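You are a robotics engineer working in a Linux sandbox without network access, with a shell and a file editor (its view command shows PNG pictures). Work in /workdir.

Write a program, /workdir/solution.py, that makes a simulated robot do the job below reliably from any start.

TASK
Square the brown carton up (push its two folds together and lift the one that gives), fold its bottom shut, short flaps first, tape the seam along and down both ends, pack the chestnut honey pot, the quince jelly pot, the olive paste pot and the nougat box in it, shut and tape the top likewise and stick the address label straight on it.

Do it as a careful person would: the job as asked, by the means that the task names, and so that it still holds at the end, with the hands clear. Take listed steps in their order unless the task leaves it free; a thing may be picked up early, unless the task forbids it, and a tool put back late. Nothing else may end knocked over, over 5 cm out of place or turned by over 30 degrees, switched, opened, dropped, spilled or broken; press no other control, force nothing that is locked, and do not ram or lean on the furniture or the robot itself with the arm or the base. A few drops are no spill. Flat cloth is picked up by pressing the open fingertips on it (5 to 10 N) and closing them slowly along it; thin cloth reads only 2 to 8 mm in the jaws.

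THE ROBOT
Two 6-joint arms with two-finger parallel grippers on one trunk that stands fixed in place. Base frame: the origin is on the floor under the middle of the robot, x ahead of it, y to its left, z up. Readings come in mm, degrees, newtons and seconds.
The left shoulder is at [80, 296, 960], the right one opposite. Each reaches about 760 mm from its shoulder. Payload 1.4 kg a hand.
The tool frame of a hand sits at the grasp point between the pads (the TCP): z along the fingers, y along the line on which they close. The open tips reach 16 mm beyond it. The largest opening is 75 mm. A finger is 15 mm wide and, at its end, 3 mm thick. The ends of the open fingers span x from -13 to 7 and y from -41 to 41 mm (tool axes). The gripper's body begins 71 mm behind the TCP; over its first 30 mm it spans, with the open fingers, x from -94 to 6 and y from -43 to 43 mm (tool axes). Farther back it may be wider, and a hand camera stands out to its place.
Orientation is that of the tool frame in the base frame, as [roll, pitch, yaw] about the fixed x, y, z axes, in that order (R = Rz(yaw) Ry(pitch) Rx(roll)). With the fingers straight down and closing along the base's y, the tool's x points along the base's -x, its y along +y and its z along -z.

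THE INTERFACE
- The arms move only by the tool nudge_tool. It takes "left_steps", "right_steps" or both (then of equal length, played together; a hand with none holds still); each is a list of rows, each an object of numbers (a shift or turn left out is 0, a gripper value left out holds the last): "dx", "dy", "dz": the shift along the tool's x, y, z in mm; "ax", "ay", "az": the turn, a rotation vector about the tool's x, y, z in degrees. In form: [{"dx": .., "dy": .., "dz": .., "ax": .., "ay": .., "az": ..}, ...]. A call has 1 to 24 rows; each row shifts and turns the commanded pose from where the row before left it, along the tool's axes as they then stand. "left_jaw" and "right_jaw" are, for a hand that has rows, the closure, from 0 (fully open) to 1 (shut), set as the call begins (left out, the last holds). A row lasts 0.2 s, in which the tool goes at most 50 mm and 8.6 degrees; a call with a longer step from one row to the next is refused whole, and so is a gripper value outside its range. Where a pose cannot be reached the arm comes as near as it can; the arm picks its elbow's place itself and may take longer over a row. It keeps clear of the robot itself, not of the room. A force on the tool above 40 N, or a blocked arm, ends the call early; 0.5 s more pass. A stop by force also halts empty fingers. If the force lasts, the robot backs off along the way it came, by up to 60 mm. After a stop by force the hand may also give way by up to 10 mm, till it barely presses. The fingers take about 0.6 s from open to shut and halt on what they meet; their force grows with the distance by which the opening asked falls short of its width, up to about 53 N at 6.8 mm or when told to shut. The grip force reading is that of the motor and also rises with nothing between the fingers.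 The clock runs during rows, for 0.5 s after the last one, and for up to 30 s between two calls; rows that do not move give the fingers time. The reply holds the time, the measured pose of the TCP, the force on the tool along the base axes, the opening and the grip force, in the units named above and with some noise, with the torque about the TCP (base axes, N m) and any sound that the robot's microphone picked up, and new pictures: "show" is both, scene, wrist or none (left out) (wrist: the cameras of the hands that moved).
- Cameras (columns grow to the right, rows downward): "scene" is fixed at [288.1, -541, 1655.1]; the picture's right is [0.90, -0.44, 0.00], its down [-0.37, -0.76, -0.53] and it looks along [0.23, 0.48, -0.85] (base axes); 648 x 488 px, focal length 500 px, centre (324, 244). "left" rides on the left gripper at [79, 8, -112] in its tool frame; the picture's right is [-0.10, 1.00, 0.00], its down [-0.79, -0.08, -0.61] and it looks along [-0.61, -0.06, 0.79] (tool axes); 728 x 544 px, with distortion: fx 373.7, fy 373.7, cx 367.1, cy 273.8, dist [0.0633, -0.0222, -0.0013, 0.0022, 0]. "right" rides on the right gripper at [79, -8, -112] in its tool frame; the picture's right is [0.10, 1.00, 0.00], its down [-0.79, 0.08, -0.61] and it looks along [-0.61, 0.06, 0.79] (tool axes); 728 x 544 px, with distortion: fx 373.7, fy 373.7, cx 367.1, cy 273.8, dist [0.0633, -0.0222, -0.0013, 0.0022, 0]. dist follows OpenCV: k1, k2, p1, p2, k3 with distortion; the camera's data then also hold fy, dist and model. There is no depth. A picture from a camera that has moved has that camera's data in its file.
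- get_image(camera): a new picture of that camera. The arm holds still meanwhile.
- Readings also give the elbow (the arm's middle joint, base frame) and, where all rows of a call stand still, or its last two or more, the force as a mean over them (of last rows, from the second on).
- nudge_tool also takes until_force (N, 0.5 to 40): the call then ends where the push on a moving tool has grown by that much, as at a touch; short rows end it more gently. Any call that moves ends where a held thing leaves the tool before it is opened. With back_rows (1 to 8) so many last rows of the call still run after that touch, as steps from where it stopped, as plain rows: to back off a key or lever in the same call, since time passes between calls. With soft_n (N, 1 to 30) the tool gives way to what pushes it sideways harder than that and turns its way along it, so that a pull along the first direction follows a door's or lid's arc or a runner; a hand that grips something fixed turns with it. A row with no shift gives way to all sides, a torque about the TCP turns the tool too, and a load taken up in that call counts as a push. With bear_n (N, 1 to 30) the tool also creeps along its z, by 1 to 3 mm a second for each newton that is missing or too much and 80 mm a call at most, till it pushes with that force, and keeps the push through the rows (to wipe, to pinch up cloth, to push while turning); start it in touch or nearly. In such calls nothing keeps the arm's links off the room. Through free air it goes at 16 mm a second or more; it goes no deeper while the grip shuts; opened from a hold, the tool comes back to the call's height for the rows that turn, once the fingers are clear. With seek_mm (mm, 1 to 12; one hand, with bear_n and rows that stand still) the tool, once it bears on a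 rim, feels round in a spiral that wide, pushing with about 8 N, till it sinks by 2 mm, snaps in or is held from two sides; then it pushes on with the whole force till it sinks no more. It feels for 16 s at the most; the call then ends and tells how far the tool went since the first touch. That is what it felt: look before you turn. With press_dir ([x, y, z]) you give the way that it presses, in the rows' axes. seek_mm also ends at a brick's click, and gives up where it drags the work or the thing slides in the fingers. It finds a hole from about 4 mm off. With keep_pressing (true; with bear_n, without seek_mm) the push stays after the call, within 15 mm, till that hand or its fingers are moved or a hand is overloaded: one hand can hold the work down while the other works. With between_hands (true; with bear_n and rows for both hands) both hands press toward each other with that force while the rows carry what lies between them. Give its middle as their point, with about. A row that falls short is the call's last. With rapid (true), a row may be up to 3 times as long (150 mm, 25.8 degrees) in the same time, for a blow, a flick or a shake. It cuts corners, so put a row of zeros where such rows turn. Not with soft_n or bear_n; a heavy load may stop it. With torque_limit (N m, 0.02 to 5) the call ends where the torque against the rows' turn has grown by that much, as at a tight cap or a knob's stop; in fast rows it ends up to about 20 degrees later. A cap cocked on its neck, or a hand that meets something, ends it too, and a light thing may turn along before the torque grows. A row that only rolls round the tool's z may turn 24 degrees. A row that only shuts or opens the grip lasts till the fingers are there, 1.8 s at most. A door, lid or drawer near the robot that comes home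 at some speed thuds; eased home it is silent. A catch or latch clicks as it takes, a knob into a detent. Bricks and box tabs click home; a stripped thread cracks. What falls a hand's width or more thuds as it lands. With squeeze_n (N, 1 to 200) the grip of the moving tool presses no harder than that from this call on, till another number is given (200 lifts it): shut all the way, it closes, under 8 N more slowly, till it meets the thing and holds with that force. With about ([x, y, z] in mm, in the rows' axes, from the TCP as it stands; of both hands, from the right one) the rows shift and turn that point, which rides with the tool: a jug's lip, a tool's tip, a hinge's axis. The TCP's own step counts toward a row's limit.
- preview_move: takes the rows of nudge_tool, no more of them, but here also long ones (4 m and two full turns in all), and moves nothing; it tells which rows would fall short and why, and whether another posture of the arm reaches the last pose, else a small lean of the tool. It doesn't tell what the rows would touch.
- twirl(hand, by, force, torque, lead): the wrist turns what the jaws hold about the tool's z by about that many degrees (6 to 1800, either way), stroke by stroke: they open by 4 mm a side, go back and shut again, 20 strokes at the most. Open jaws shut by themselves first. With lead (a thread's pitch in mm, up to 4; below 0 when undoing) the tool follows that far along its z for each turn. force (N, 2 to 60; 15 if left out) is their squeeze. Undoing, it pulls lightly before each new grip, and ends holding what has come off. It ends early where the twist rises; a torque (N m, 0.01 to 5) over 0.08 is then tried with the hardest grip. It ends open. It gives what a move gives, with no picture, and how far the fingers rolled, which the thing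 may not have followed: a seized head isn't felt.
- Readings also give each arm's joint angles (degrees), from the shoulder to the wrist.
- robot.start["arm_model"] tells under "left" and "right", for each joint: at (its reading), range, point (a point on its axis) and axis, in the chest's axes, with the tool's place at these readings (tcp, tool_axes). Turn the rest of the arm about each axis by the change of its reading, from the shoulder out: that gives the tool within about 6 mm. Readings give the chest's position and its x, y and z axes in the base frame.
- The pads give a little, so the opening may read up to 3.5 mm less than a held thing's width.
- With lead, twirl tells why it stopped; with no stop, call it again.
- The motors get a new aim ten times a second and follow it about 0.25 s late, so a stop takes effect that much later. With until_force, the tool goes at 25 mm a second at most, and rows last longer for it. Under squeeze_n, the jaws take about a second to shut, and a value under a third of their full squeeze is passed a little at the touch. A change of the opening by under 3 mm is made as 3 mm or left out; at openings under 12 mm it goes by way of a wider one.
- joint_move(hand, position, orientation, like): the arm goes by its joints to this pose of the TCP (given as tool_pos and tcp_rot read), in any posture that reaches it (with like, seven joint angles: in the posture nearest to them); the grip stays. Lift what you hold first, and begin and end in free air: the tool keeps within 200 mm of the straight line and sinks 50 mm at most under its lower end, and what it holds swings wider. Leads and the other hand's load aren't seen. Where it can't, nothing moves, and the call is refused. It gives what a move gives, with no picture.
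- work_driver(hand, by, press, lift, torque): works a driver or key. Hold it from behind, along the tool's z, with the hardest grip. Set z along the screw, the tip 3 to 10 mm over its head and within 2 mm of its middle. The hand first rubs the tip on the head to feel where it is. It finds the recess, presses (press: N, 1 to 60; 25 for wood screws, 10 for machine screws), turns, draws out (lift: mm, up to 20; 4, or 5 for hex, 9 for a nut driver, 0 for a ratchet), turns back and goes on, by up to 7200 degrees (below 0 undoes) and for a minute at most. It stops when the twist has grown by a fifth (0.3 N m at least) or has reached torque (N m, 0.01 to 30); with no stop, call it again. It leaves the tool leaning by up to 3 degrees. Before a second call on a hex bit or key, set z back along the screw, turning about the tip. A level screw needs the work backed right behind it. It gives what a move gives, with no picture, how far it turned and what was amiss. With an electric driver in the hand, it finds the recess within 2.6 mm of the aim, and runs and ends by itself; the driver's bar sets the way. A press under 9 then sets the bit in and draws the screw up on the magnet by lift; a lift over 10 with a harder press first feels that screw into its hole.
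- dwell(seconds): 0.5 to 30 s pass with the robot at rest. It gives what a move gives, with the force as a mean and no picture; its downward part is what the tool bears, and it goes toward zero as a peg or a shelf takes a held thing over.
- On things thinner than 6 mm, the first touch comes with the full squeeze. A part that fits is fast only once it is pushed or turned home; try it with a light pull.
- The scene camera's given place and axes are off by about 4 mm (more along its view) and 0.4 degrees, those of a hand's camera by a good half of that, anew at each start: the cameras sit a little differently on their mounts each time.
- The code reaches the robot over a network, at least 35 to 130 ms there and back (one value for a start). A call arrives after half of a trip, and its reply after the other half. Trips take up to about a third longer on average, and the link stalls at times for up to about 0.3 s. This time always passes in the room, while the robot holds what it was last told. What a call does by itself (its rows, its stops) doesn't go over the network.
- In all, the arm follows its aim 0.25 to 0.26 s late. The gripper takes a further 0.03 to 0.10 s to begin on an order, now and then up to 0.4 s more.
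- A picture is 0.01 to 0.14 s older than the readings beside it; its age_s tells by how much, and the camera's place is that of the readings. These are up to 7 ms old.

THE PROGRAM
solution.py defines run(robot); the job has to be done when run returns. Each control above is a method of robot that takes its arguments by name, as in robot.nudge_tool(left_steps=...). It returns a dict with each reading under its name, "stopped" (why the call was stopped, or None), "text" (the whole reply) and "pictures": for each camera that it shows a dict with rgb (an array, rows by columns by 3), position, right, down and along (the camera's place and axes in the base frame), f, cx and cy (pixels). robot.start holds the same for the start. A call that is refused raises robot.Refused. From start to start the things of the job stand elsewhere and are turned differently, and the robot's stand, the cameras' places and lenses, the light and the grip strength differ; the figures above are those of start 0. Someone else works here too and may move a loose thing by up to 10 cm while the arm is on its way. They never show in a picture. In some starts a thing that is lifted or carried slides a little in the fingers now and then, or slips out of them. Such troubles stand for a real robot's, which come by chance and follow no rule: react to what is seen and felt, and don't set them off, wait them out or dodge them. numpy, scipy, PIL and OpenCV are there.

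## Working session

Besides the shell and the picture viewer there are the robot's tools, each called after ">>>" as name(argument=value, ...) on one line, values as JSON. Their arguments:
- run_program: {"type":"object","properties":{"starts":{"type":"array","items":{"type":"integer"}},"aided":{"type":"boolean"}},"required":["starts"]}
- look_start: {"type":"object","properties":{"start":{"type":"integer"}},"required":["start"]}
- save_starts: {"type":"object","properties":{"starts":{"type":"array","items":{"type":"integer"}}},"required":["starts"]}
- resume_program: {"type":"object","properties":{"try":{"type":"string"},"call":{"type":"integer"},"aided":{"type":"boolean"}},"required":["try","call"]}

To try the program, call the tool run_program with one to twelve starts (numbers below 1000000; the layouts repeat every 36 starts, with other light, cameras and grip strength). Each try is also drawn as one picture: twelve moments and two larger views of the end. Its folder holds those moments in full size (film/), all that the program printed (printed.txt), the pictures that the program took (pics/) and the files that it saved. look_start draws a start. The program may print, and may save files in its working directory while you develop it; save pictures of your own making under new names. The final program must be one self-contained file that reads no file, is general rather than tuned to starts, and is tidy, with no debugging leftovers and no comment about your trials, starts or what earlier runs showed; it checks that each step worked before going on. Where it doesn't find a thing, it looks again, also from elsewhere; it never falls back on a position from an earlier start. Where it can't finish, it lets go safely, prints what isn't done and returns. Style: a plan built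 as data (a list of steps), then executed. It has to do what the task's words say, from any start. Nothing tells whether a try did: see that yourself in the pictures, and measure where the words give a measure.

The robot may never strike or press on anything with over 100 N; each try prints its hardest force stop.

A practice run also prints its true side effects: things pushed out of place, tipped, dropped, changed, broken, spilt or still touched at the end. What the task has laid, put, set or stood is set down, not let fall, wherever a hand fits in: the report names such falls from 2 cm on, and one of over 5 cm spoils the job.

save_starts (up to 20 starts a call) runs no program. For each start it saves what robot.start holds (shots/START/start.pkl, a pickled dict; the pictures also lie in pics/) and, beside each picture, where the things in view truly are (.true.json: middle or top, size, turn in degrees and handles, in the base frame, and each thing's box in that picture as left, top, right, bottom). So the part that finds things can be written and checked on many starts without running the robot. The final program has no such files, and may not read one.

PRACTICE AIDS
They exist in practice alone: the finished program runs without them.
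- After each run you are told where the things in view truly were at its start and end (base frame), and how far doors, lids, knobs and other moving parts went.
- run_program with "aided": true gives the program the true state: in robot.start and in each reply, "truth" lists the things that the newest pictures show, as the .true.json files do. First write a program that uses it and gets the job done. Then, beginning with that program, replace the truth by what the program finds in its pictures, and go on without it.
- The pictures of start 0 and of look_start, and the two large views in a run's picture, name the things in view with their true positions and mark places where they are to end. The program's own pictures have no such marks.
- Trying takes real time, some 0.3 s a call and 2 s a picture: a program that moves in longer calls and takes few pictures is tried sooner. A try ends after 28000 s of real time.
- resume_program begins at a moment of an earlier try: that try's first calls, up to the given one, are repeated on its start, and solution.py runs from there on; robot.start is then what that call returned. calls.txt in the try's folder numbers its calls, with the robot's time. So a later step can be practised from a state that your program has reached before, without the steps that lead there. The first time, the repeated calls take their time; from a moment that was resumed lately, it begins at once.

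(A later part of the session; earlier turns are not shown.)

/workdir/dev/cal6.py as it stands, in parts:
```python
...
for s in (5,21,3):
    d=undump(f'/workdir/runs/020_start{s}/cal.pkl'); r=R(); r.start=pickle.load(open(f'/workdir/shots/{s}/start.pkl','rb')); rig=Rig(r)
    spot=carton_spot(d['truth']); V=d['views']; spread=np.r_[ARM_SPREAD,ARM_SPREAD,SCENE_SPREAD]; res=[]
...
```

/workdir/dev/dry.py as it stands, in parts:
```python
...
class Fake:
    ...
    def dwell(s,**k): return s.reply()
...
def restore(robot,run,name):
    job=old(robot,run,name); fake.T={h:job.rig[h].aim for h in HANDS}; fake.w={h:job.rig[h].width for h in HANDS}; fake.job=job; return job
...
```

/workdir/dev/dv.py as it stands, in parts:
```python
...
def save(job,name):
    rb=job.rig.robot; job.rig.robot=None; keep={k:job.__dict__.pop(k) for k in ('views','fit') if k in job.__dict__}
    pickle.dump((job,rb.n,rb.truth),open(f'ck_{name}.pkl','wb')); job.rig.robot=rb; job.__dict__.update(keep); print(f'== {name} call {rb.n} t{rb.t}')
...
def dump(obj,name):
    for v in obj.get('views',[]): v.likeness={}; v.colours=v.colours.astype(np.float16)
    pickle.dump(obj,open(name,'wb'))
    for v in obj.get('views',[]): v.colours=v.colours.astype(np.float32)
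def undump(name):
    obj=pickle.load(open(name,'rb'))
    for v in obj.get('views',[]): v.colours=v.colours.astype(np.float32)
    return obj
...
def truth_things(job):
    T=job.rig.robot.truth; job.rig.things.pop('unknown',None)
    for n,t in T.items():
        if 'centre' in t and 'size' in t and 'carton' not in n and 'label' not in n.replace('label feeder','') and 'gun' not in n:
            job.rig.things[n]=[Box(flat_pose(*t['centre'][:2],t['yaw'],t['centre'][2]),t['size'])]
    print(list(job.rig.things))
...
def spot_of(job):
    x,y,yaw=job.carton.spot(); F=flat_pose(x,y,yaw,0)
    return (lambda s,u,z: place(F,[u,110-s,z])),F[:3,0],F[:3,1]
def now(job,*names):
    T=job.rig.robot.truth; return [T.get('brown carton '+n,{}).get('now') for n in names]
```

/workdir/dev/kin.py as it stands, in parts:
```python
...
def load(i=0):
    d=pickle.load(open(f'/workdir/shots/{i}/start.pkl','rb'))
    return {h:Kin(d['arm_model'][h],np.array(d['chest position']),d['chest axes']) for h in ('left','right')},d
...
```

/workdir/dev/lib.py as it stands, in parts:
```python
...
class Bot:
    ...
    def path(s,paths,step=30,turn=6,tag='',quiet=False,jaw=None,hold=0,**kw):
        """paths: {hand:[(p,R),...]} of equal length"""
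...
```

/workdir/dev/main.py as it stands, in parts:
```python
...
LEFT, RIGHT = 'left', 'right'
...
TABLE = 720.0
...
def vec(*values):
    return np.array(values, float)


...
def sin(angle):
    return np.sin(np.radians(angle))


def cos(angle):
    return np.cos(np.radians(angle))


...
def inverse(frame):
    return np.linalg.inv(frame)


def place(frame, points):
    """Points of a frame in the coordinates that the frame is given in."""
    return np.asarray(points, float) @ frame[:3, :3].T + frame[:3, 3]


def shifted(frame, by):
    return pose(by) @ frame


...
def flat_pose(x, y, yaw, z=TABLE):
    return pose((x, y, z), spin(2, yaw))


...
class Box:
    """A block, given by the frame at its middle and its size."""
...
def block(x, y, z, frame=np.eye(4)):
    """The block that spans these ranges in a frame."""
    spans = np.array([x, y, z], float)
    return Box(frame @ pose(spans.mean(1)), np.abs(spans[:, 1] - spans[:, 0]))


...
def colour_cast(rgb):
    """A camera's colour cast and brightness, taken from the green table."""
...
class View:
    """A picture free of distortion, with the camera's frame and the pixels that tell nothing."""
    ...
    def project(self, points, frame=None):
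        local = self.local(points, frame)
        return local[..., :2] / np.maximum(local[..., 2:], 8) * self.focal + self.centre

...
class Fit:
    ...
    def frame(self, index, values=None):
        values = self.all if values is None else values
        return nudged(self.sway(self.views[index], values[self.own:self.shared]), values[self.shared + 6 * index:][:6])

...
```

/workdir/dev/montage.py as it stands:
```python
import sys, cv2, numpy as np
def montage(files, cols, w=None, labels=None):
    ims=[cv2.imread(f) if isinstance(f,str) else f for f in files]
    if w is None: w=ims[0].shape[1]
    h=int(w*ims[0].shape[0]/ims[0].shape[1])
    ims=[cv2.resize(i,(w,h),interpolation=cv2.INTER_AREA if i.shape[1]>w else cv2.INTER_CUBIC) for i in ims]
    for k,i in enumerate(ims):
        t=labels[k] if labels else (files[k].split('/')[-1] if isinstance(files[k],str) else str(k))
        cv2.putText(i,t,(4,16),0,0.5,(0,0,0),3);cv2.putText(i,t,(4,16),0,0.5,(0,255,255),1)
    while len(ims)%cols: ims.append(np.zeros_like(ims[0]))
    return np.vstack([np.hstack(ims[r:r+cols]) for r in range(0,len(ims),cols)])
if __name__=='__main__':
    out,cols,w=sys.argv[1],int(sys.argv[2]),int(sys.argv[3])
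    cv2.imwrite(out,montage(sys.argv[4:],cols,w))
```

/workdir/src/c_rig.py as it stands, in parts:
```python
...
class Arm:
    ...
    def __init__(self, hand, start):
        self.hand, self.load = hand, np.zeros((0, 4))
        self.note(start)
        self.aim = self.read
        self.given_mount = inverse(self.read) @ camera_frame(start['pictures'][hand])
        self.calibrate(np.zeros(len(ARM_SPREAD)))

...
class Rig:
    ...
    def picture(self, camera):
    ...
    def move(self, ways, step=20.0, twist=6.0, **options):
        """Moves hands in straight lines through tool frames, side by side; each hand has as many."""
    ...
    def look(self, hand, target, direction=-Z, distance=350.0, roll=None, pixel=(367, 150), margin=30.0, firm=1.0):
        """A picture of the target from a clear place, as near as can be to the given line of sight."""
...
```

>>> resume_program(try="030_start5", call=93, aided=true)

```text
start 5: the program ran to its end; ended at 184 s after 23 calls; force stops 0; side effects: pacco front bottom is still touched; picture: runs/032_start5/film.png
truly, at the start (base frame, mm): brown carton middle [368.0, -72.0, 722.0], turned -85.0 degrees; chestnut honey pot middle [424.0, 147.0, 753.0], turned -100.0 degrees; brown carton inside top [324.0, -76.0, 803.0], turned -85.0 degrees; quince jelly pot middle [435.0, 317.0, 753.0], turned -91.0 degrees; olive paste pot middle [496.0, 233.0, 753.0], turned 62.0 degrees; nougat box middle [328.0, 273.0, 755.0], turned -130.0 degrees; address label middle [591.0, 113.0, 795.0], turned -116.0 degrees; brown carton left bottom flap middle [279.0, -49.0, 728.0], turned to 0.0 degrees (shut 90.0, open 0.0); brown carton front bottom flap middle [277.0, -79.0, 722.0], turned to 0.0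 degrees (shut 90.0, open 0.0); brown carton left wall middle [366.0, -42.0, 728.0], turned to 2.0 degrees (shut 90.0, open 0.0); brown carton left top flap middle [453.0, -35.0, 728.0], turned to 0.0 degrees (shut 90.0, open 0.0); brown carton back bottom flap middle [290.0, -239.0, 731.0], turned to 0.0 degrees (shut 90.0, open 0.0); brown carton front top flap middle [459.0, -65.0, 722.0], turned to 0.0 degrees (shut 90.0, open 0.0); brown carton back wall middle [381.0, -232.0, 731.0], turned to 178.0 degrees (shut 90.0, open 0.0); brown carton right bottom flap middle [296.0, -269.0, 725.0], turned to -0.0 degrees (shut 90.0, open 0.0); brown carton right wall middle [383.0, -262.0, 725.0], turned to 2.0 degrees (shut 90.0, open 0.0)
truly, at the end (base frame, mm): brown carton middle [453.0, -69.0, 722.0], turned -84.0 degrees; chestnut honey pot middle [424.0, 147.0, 753.0], turned -100.0 degrees; quince jelly pot middle [435.0, 317.0, 753.0], turned -91.0 degrees; olive paste pot middle [496.0, 233.0, 753.0], turned 62.0 degrees; nougat box middle [328.0, 273.0, 755.0], turned -130.0 degrees; address label middle [591.0, 113.0, 795.0], turned -116.0 degrees; brown carton front bottom flap middle [362.0, -78.0, 722.0], turned to -0.0 degrees (shut 90.0, open 0.0); brown carton right bottom flap middle [382.0, -239.0, 785.0], turned to 1.4 degrees (shut 90.0, open 0.0); brown carton back bottom flap middle [372.0, -180.0, 849.0], turned to -0.3 degrees (shut 90.0, open 0.0); brown carton right wall middle [469.0, -231.0, 784.0], turned to 50.3 degrees (shut 90.0, open 0.0); brown carton left wall middle [447.0, -9.0, 787.0], turned to 50.3 degrees (shut 90.0, open 0.0); brown carton back wall middle [463.0, -171.0, 849.0], turned to 129.7 degrees (shut 90.0, open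 0.0); red tape gun middle [481.0, -507.0, 749.0], turned 15.0 degrees; brown carton right top flap middle [556.0, -222.0, 784.0], turned to -0.0 degrees (shut 90.0, open 0.0); brown carton front top flap middle [544.0, -60.0, 722.0], turned to 0.1 degrees (shut 90.0, open 0.0); brown carton left top flap middle [534.0, -1.0, 786.0], turned to 1.4 degrees (shut 90.0, open 0.0)
truly, parts that move: brown carton left bottom flap turns from 90 (shut) to 0 (open) degrees: 0 at the start, 0 to 0.1 on the way, 0.1 at the end; brown carton front bottom flap turns from 90 (shut) to 0 (open) degrees: 0 at the start, 0 to 1.2 on the way, -0 at the end; brown carton left wall turns from 90 (shut) to 0 (open) degrees: 2 at the start, 2 to 88.6 on the way, 50.3 at the end; brown carton left top flap turns from 90 (shut) to 0 (open) degrees: 0 at the start, 0 to 1.4 on the way, 1.4 at the end; brown carton back bottom flap turns from 90 (shut) to 0 (open) degrees: 0 at the start, -0.3 to 0 on the way, -0.3 at the end; brown carton front top flap turns from 90 (shut) to 0 (open) degrees: 0 at the start, 0 to 0.1 on the way, 0.1 at the end; brown carton back wall turns from 90 (shut) to 0 (open) degrees: 178 at the start, 77.3 to 178 on the way, 129.7 at the end; brown carton right bottom flap turns from 90 (shut) to 0 (open) degrees: -0 at the start, -0 to 7.2 on the way, 1.4 at the end
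40 [40.9, 40.9, 139.1] [-0.6 -0.4 -1.8]
30 [31.0, 31.0, 149.0] [-0.8  0.1 -2. ]
20 [21.1, 21.1, 158.9] [-0.8  0.2 -2.1]
90 [88.6, 88.6, 91.4] [0.5 5.9 2. ]
105 [88.6, 102.4, 77.6] [ 0.8  7.7 -0.8]
105 [88.6, 102.7, 77.3] [ 1.2  7.  -0.7]
70 [88.6, 71.3, 108.7] [-1.   0.1 -1.5]
55 [88.6, 57.4, 122.6] [ 1.3 -1.2 -3.2]
40 [50.3, 50.3, 129.7] [ 0.2 -1.4 -2.9]
30 [50.3, 50.3, 129.7] [-0.4 -2.  -2.1]
20 [50.3, 50.3, 129.7] [-0.5 -2.3 -2.8]
```

```bash
cd /workdir; cat > solution.py <<'E'
import sys; sys.path.insert(0,'/workdir/dev')
from dv import *
def run(robot):
    job=restore(robot,'030_start5','raised'); rig=job.rig
    P,t,l=spot_of(job)
    G=shifted(rig[RIGHT].goal,-l*160-Z*151); cur=[90]
    def go(phi,show=True):
        fr=[shifted(G,l*(160*(1-cos(p)))+Z*(160*sin(p)-9)) for p in np.linspace(cur[0],phi,int(abs(phi-cur[0])/4)+2)[1:]]; cur[0]=phi
        rig.move({RIGHT:fr},step=13)
        if show: rig.picture('scene'); print(phi,now(job,'right wall'),rig[RIGHT].lag,rig.robot.t)
    go(105,False); go(25)
    for n in (1,3,5):
        go(105,False)
        for k in range(n): rig.robot.dwell(seconds=30)
        go(105); go(35); rig.robot.dwell(seconds=20); go(35)
    save(job,'creep')
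E
python dev/dry.py >/dev/null
```

```text
(no output)
```

>>> resume_program(try="030_start5", call=93, aided=true)

```text
start 5: the program ran to its end; ended at 508 s after 36 calls; force stops 0; side effects: pacco front bottom is still touched; picture: runs/033_start5/film.png
truly, at the start (base frame, mm): brown carton middle [368.0, -72.0, 722.0], turned -85.0 degrees; chestnut honey pot middle [424.0, 147.0, 753.0], turned -100.0 degrees; brown carton inside top [324.0, -76.0, 803.0], turned -85.0 degrees; quince jelly pot middle [435.0, 317.0, 753.0], turned -91.0 degrees; olive paste pot middle [496.0, 233.0, 753.0], turned 62.0 degrees; nougat box middle [328.0, 273.0, 755.0], turned -130.0 degrees; address label middle [591.0, 113.0, 795.0], turned -116.0 degrees; brown carton left bottom flap middle [279.0, -49.0, 728.0], turned to 0.0 degrees (shut 90.0, open 0.0); brown carton front bottom flap middle [277.0, -79.0, 722.0], turned to 0.0 degrees (shut 90.0, open 0.0); brown carton left wall middle [366.0, -42.0, 728.0], turned to 2.0 degrees (shut 90.0, open 0.0); brown carton left top flap middle [453.0, -35.0, 728.0], turned to 0.0 degrees (shut 90.0, open 0.0); brown carton back bottom flap middle [290.0, -239.0, 731.0], turned to 0.0 degrees (shut 90.0, open 0.0); brown carton front top flap middle [459.0, -65.0, 722.0], turned to 0.0 degrees (shut 90.0, open 0.0); brown carton back wall middle [381.0, -232.0, 731.0], turned to 178.0 degrees (shut 90.0, open 0.0); brown carton right bottom flap middle [296.0, -269.0, 725.0], turned to -0.0 degrees (shut 90.0, open 0.0); brown carton right wall middle [383.0, -262.0, 725.0], turned to 2.0 degrees (shut 90.0, open 0.0)
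truly, at the end (base frame, mm): brown carton middle [454.0, -72.0, 722.0], turned -85.0 degrees; chestnut honey pot middle [424.0, 147.0, 753.0], turned -100.0 degrees; quince jelly pot middle [435.0, 317.0, 753.0], turned -91.0 degrees; olive paste pot middle [496.0, 233.0, 753.0], turned 62.0 degrees; nougat box middle [328.0, 273.0, 755.0], turned -130.0 degrees; address label middle [591.0, 114.0, 795.0], turned -116.0 degrees; brown carton front bottom flap middle [363.0, -79.0, 722.0], turned to -0.0 degrees (shut 90.0, open 0.0); brown carton right bottom flap middle [381.0, -239.0, 786.0], turned to 1.4 degrees (shut 90.0, open 0.0); brown carton left bottom flap middle [362.0, -18.0, 787.0], turned to 0.1 degrees (shut 90.0, open 0.0); brown carton back bottom flap middle [372.0, -179.0, 851.0], turned to -0.3 degrees (shut 90.0, open 0.0); brown carton right wall middle [468.0, -232.0, 785.0], turned to 51.4 degrees (shut 90.0, open 0.0); brown carton back wall middle [463.0, -171.0, 851.0], turned to 128.6 degrees (shut 90.0, open 0.0); brown carton left wall middle [449.0, -10.0, 787.0], turned to 51.4 degrees (shut 90.0, open 0.0); brown carton right top flap middle [555.0, -225.0, 785.0], turned to -0.0 degrees (shut 90.0, open 0.0); red tape gun middle [481.0, -507.0, 749.0], turned 15.0 degrees; brown carton front top flap middle [545.0, -64.0, 722.0], turned to 0.0 degrees (shut 90.0, open 0.0)
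truly, parts that move: brown carton left bottom flap turns from 90 (shut) to 0 (open) degrees: 0 at the start, 0 to 0.1 on the way, 0.1 at the end; brown carton front bottom flap turns from 90 (shut) to 0 (open) degrees: 0 at the start, 0 to 1.2 on the way, -0 at the end; brown carton left wall turns from 90 (shut) to 0 (open) degrees: 2 at the start, 2 to 104 on the way, 51.4 at the end; brown carton left top flap turns from 90 (shut) to 0 (open) degrees: 0 at the start, 0 to 0 on the way, 0 at the end; brown carton back bottom flap turns from 90 (shut) to 0 (open) degrees: 0 at the start, -0.3 to 0 on the way, -0.3 at the end; brown carton front top flap turns from 90 (shut) to 0 (open) degrees: 0 at the start, 0 to 0 on the way, 0 at the end; brown carton back wall turns from 90 (shut) to 0 (open) degrees: 178 at the start, 76 to 178 on the way, 128.6 at the end; brown carton right bottom flap turns from 90 (shut) to 0 (open) degrees: -0 at the start, -0 to 6.8 on the way, 1.4 at the end
25 [38.4] [ 0.6 -3.  -2.5] 138.3
105 [103.0] [-0.4  7.2  0.3] 174.7
35 [50.5] [ 0.5 -3.  -2.7] 179.0
35 [50.5] [-0.1 -2.  -2.1] 200.6
105 [103.3] [-0.2  6.6  0. ] 297.5
35 [50.8] [ 0.4 -3.4 -2.7] 301.9
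35 [50.7] [-0.3 -2.6 -1.5] 323.4
105 [104.0] [0.5 5.9 0.3] 481.8
35 [51.4] [-0.1 -2.6 -2.5] 486.2
35 [51.4] [-0.7 -2.3 -1.9] 507.7
== creep call 129 t507.7
```

```bash
cd /workdir; cat > solution.py <<'E'
import sys; sys.path.insert(0,'/workdir/dev')
from dv import *
def run(robot):
    job=restore(robot,'021_start5','survey'); rig=job.rig; truth_things(job)
    G=flat_pose(481,-507,15,749); rig.things['gun']=[Box(G,(307,135,58))]
    rig.things['leaflet']=[block((640, 1000), (-600, 200), (TABLE, 1050))]
    views=[]
    for tgt,d,dist in (((0,0,0),(0,0,-1),330),((110,0,0),(0,0,-1),170),((-80,0,0),(0,0,-1),190),((110,0,0),(0.1,-1,-.5),190),((110,0,0),(0.1,1,-.5),190),((0,0,0),(0,-1,-.3),300),((0,0,0),(0,1,-.3),300),((120,0,0),(.6,-.7,-.6),170),((-100,0,0),(1,0,-.7),220)):
        v=rig.look(RIGHT,place(G,tgt),G[:3,:3]@vec(*d),dist,pixel=(367,130),margin=20)
        if v: views.append(v); print(place(inverse(G),v.frame[:3,3]))
    dump(dict(views=views,truth=rig.robot.truth),'gun.pkl'); print(rig.robot.truth['red tape gun'])
    save(job,'gun')
E
python dev/dry.py 2>&1 | head -12
```

```text
['carton', 'chestnut honey pot', 'quince jelly pot', 'olive paste pot', 'nougat box', 'label feeder']
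[  2.6   2.8 327.9]
[108.7  -1.6 204.6]
[-81.7  -3.9 197.1]
[103.5 176.4  88.7]
[   5.4 -123.7  122.2]
[  4.3 284.2  96.9]
[-151.2 -143.3  241.7]
[ 18.  117.2 114.1]
[-282.8    0.7  128. ]
{'name': 'red tape gun', 'centre': [481.0, -507.0, 749.0], 'size': [307.0, 125.0, 58.0], 'yaw': 15.0, 'tilt': 0, 'foot_top_z': [720.0, 778.0], 'handles': [[395.0, -549.0, 749.0]]}
== gun call 66 t0
```

>>> resume_program(try="021_start5", call=43, aided=true)

```text
start 5: the program ran to its end; ended at 124 s after 23 calls; force stops 0; side effects: none; picture: runs/034_start5/film.png
truly, at the start (base frame, mm): brown carton middle [368.0, -72.0, 722.0], turned -85.0 degrees; chestnut honey pot middle [424.0, 147.0, 753.0], turned -100.0 degrees; brown carton inside top [324.0, -76.0, 803.0], turned -85.0 degrees; quince jelly pot middle [435.0, 317.0, 753.0], turned -91.0 degrees; olive paste pot middle [496.0, 233.0, 753.0], turned 62.0 degrees; nougat box middle [328.0, 273.0, 755.0], turned -130.0 degrees; address label middle [591.0, 113.0, 795.0], turned -116.0 degrees; brown carton left bottom flap middle [279.0, -49.0, 728.0], turned to 0.0 degrees (shut 90.0, open 0.0); brown carton front bottom flap middle [277.0, -79.0, 722.0], turned to 0.0 degrees (shut 90.0, open 0.0); brown carton left wall middle [366.0, -42.0, 728.0], turned to 2.0 degrees (shut 90.0, open 0.0); brown carton left top flap middle [453.0, -35.0, 728.0], turned to 0.0 degrees (shut 90.0, open 0.0); brown carton back bottom flap middle [290.0, -239.0, 731.0], turned to 0.0 degrees (shut 90.0, open 0.0); brown carton front top flap middle [459.0, -65.0, 722.0], turned to 0.0 degrees (shut 90.0, open 0.0); brown carton back wall middle [381.0, -232.0, 731.0], turned to 178.0 degrees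 (shut 90.0, open 0.0); brown carton right bottom flap middle [296.0, -269.0, 725.0], turned to -0.0 degrees (shut 90.0, open 0.0); brown carton right wall middle [383.0, -262.0, 725.0], turned to 2.0 degrees (shut 90.0, open 0.0)
truly, at the end (base frame, mm): brown carton middle [368.0, -72.0, 722.0], turned -85.0 degrees; chestnut honey pot middle [424.0, 147.0, 753.0], turned -100.0 degrees; brown carton inside top [324.0, -76.0, 803.0], turned -85.0 degrees; quince jelly pot middle [435.0, 317.0, 753.0], turned -91.0 degrees; olive paste pot middle [496.0, 233.0, 753.0], turned 62.0 degrees; nougat box middle [328.0, 273.0, 755.0], turned -130.0 degrees; address label middle [591.0, 113.0, 795.0], turned -116.0 degrees; red tape gun middle [481.0, -507.0, 749.0], turned 15.0 degrees; brown carton right bottom flap middle [296.0, -269.0, 725.0], turned to -0.0 degrees (shut 90.0, open 0.0); brown carton right wall middle [383.0, -262.0, 725.0], turned to 2.0 degrees (shut 90.0, open 0.0); brown carton back bottom flap middle [290.0, -239.0, 731.0], turned to 0.0 degrees (shut 90.0, open 0.0); brown carton back wall middle [381.0, -232.0, 731.0], turned to 178.0 degrees (shut 90.0, open 0.0); brown carton right top flap middle [470.0, -255.0, 725.0], turned to -0.0 degrees (shut 90.0, open 0.0); brown carton back top flap middle [472.0, -224.0, 731.0], turned to 0.0 degrees (shut 90.0, open 0.0)
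truly, parts that move: brown carton left bottom flap turns from 90 (shut) to 0 (open) degrees: 0 at the start, 0 to 0 on the way, 0 at the end; brown carton front bottom flap turns from 90 (shut) to 0 (open) degrees: 0 at the start, 0 to 0 on the way, 0 at the end; brown carton left wall turns from 90 (shut) to 0 (open) degrees: 2 at the start, 2 to 2 on the way, 2 at the end; brown carton left top flap turns from 90 (shut) to 0 (open) degrees: 0 at the start, 0 to 0 on the way, 0 at the end; brown carton back bottom flap turns from 90 (shut) to 0 (open) degrees: 0 at the start, 0 to 0 on the way, 0 at the end; brown carton front top flap turns from 90 (shut) to 0 (open) degrees: 0 at the start, 0 to 0 on the way, 0 at the end; brown carton back wall turns from 90 (shut) to 0 (open) degrees: 178 at the start, 178 to 178 on the way, 178 at the end; brown carton right bottom flap turns from 90 (shut) to 0 (open) degrees: -0 at the start, -0 to -0 on the way, -0 at the end
['carton', 'chestnut honey pot', 'quince jelly pot', 'olive paste pot', 'nougat box', 'label feeder']
[  0.8   3.2 328.3]
[108.4  -0.  206. ]
[-81.7  -4.9 199.3]
[100.8 176.6  93.4]
[   4.9 -123.8  125.1]
[  4.  285.6  98.4]
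[-150.5 -140.2  243.5]
[ 18.4 118.2 115.9]
[-282.3    1.3  129.9]
{'name': 'red tape gun', 'centre': [481.0, -507.0, 749.0], 'size': [307.0, 125.0, 58.0], 'yaw': 15.0, 'tilt': 0, 'foot_top_z': [720.0, 778.0], 'handles': [[395.0, -549.0, 749.0]]}
== gun call 66 t123.5
```

```bash
cd /workdir/dev; cat > t13.py <<'E'
from dv import *
from montage import montage
D=undump('/workdir/runs/034_start5/gun.pkl'); V=D['views']
g=lambda im:(255*(im/255.)**0.7).astype(np.uint8)
cv2.imwrite('/workdir/v/a.png',montage([g(V[k].rgb[:340,90:650,::-1]) for k in (0,1,3,4,5,7)],2,700,labels=list('013457')))
E
python t13.py
```

```text
(no output)
```

View /workdir/v/a.png

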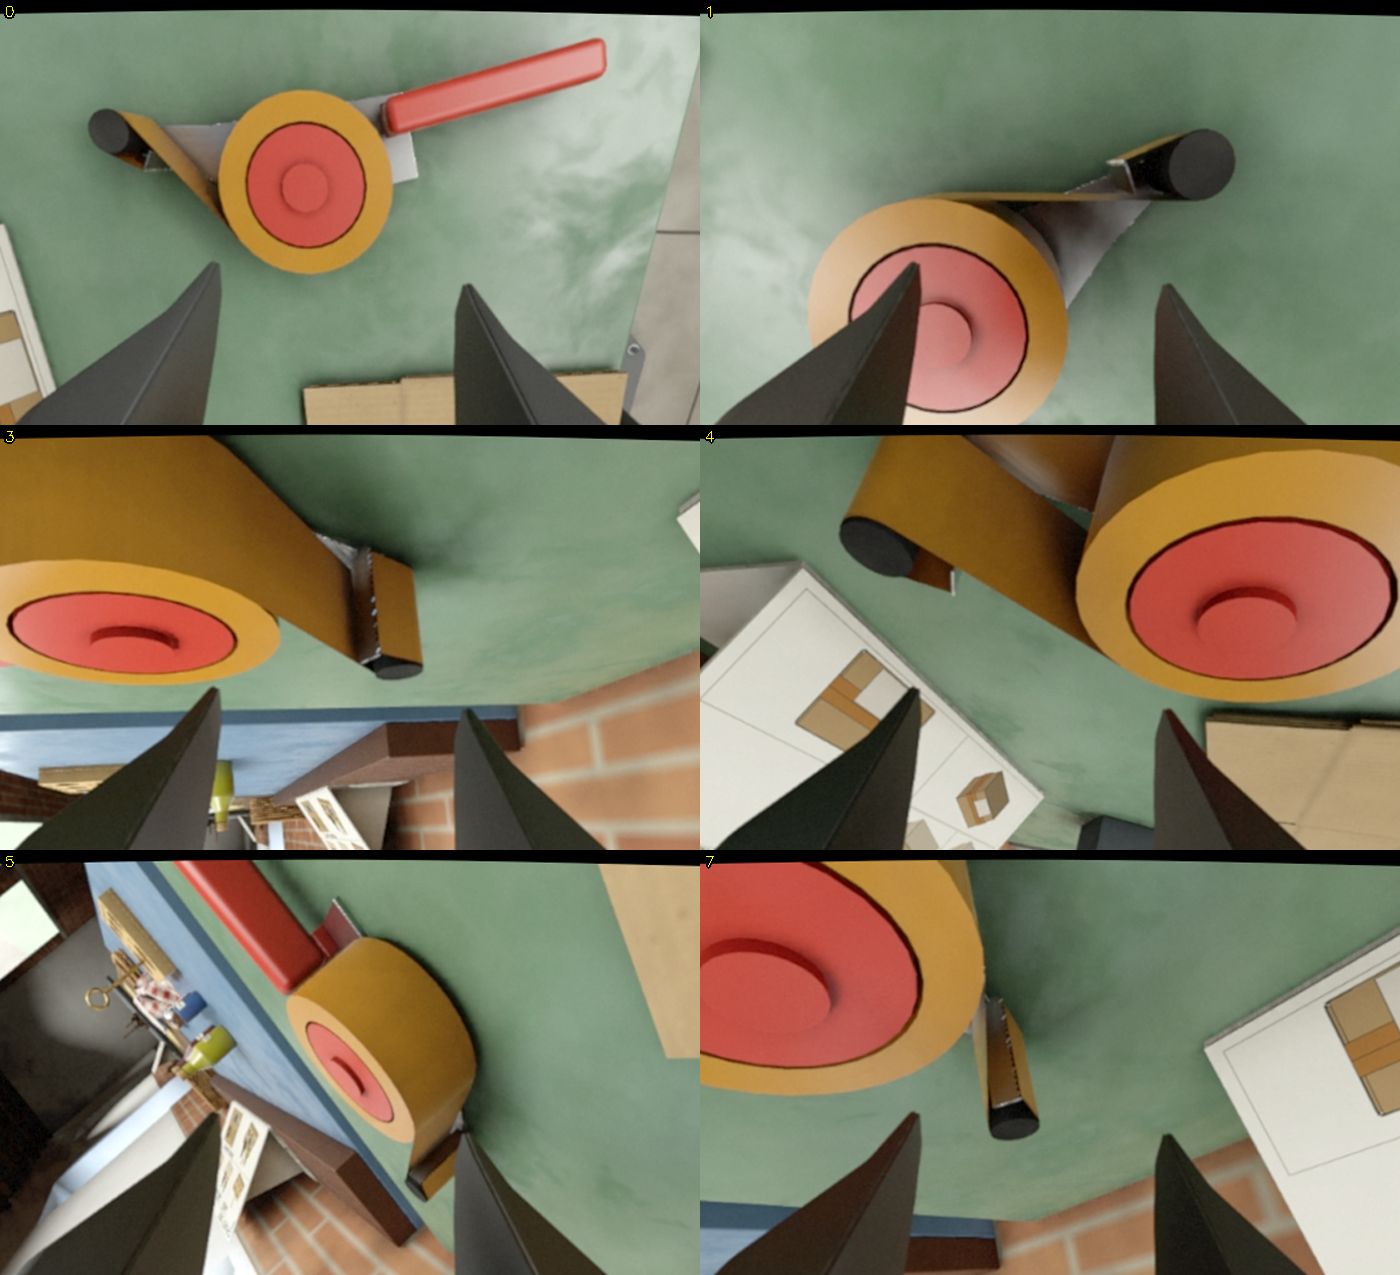

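```bash
cd /workdir/dev; cat > t13.py <<'E'
from dv import *
D=undump('/workdir/runs/034_start5/gun.pkl'); V=D['views']
G=flat_pose(481,-507,15,0)
def rect(v,z,x0,x1,y0,y1,S):
    xs=np.arange(x0,x1,1/S); ys=np.arange(y1,y0,-1/S); g=np.stack([*np.meshgrid(xs,ys),np.full((len(ys),len(xs)),z)],-1)
    p=v.project(place(G,g)).astype(np.float32); im=cv2.remap(v.rgb[:,:,::-1].copy(),p[...,0],p[...,1],cv2.INTER_CUBIC); im=(255*(im/255.)**0.7).astype(np.uint8)
    for x in range(int(np.ceil(x0/20))*20,x1,20):
        for y in range(int(np.ceil(y0/20))*20,y1,20): cv2.circle(im,(int((x-x0)*S),int((y1-y)*S)),1,(255,0,255),-1)
        cv2.putText(im,str(x),(int((x-x0)*S)-10,10),0,.35,(0,0,0))
    for y in range(int(np.ceil(y0/20))*20,y1,20): cv2.putText(im,str(y),(0,int((y1-y)*S)+4),0,.35,(0,0,0))
    return im
a=rect(V[0],774,-170,170,-75,75,3); b=np.hstack([rect(V[2],765,-170,0,-75,35,3),rect(V[1],774,85,170,-60,-5,6)])
cv2.imwrite('/workdir/v/a.png',np.vstack([a,b]))
E
python t13.py
```

```text
(no output)
```

View /workdir/v/a.png

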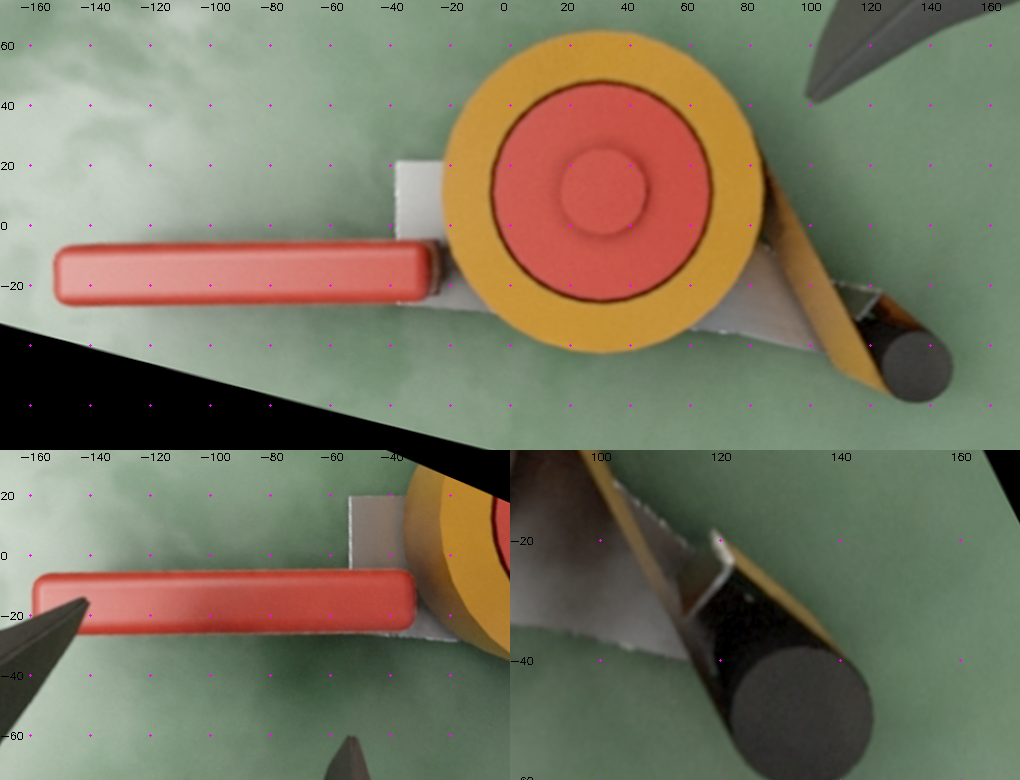

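```bash
cd /workdir/dev; cat > t14.py <<'E'
from layouts import *
ims=[];S=0.27
for s in range(36):
    st=pickle.load(open(f'/workdir/shots/{s}/start.pkl','rb')); p=st['pictures']['scene']; v=View('scene',p,colour_cast(p['rgb']))
    xs=np.arange(900,100,-1/S); ys=np.arange(400,-780,-1/S); Yy,Xx=np.meshgrid(ys,xs); g=np.stack([Xx,Yy,np.full(Xx.shape,725.)],-1)
    px=v.project(g).astype(np.float32); im=cv2.remap(v.rgb[:,:,::-1].copy(),px[...,0],px[...,1],cv2.INTER_LINEAR)
    for x in (200,400,600,800):
        for y in range(-600,400,200): cv2.circle(im,(int((400-y)*S),int((900-x)*S)),1,(255,0,255),-1)
    cv2.putText(im,str(s),(3,15),0,.55,(0,255,255),2); ims.append(im)
cv2.imwrite('/workdir/v/a.png',np.vstack([np.hstack(ims[i:i+6]) for i in range(0,36,6)]))
E
python t14.py
```

```text
(no output)
```

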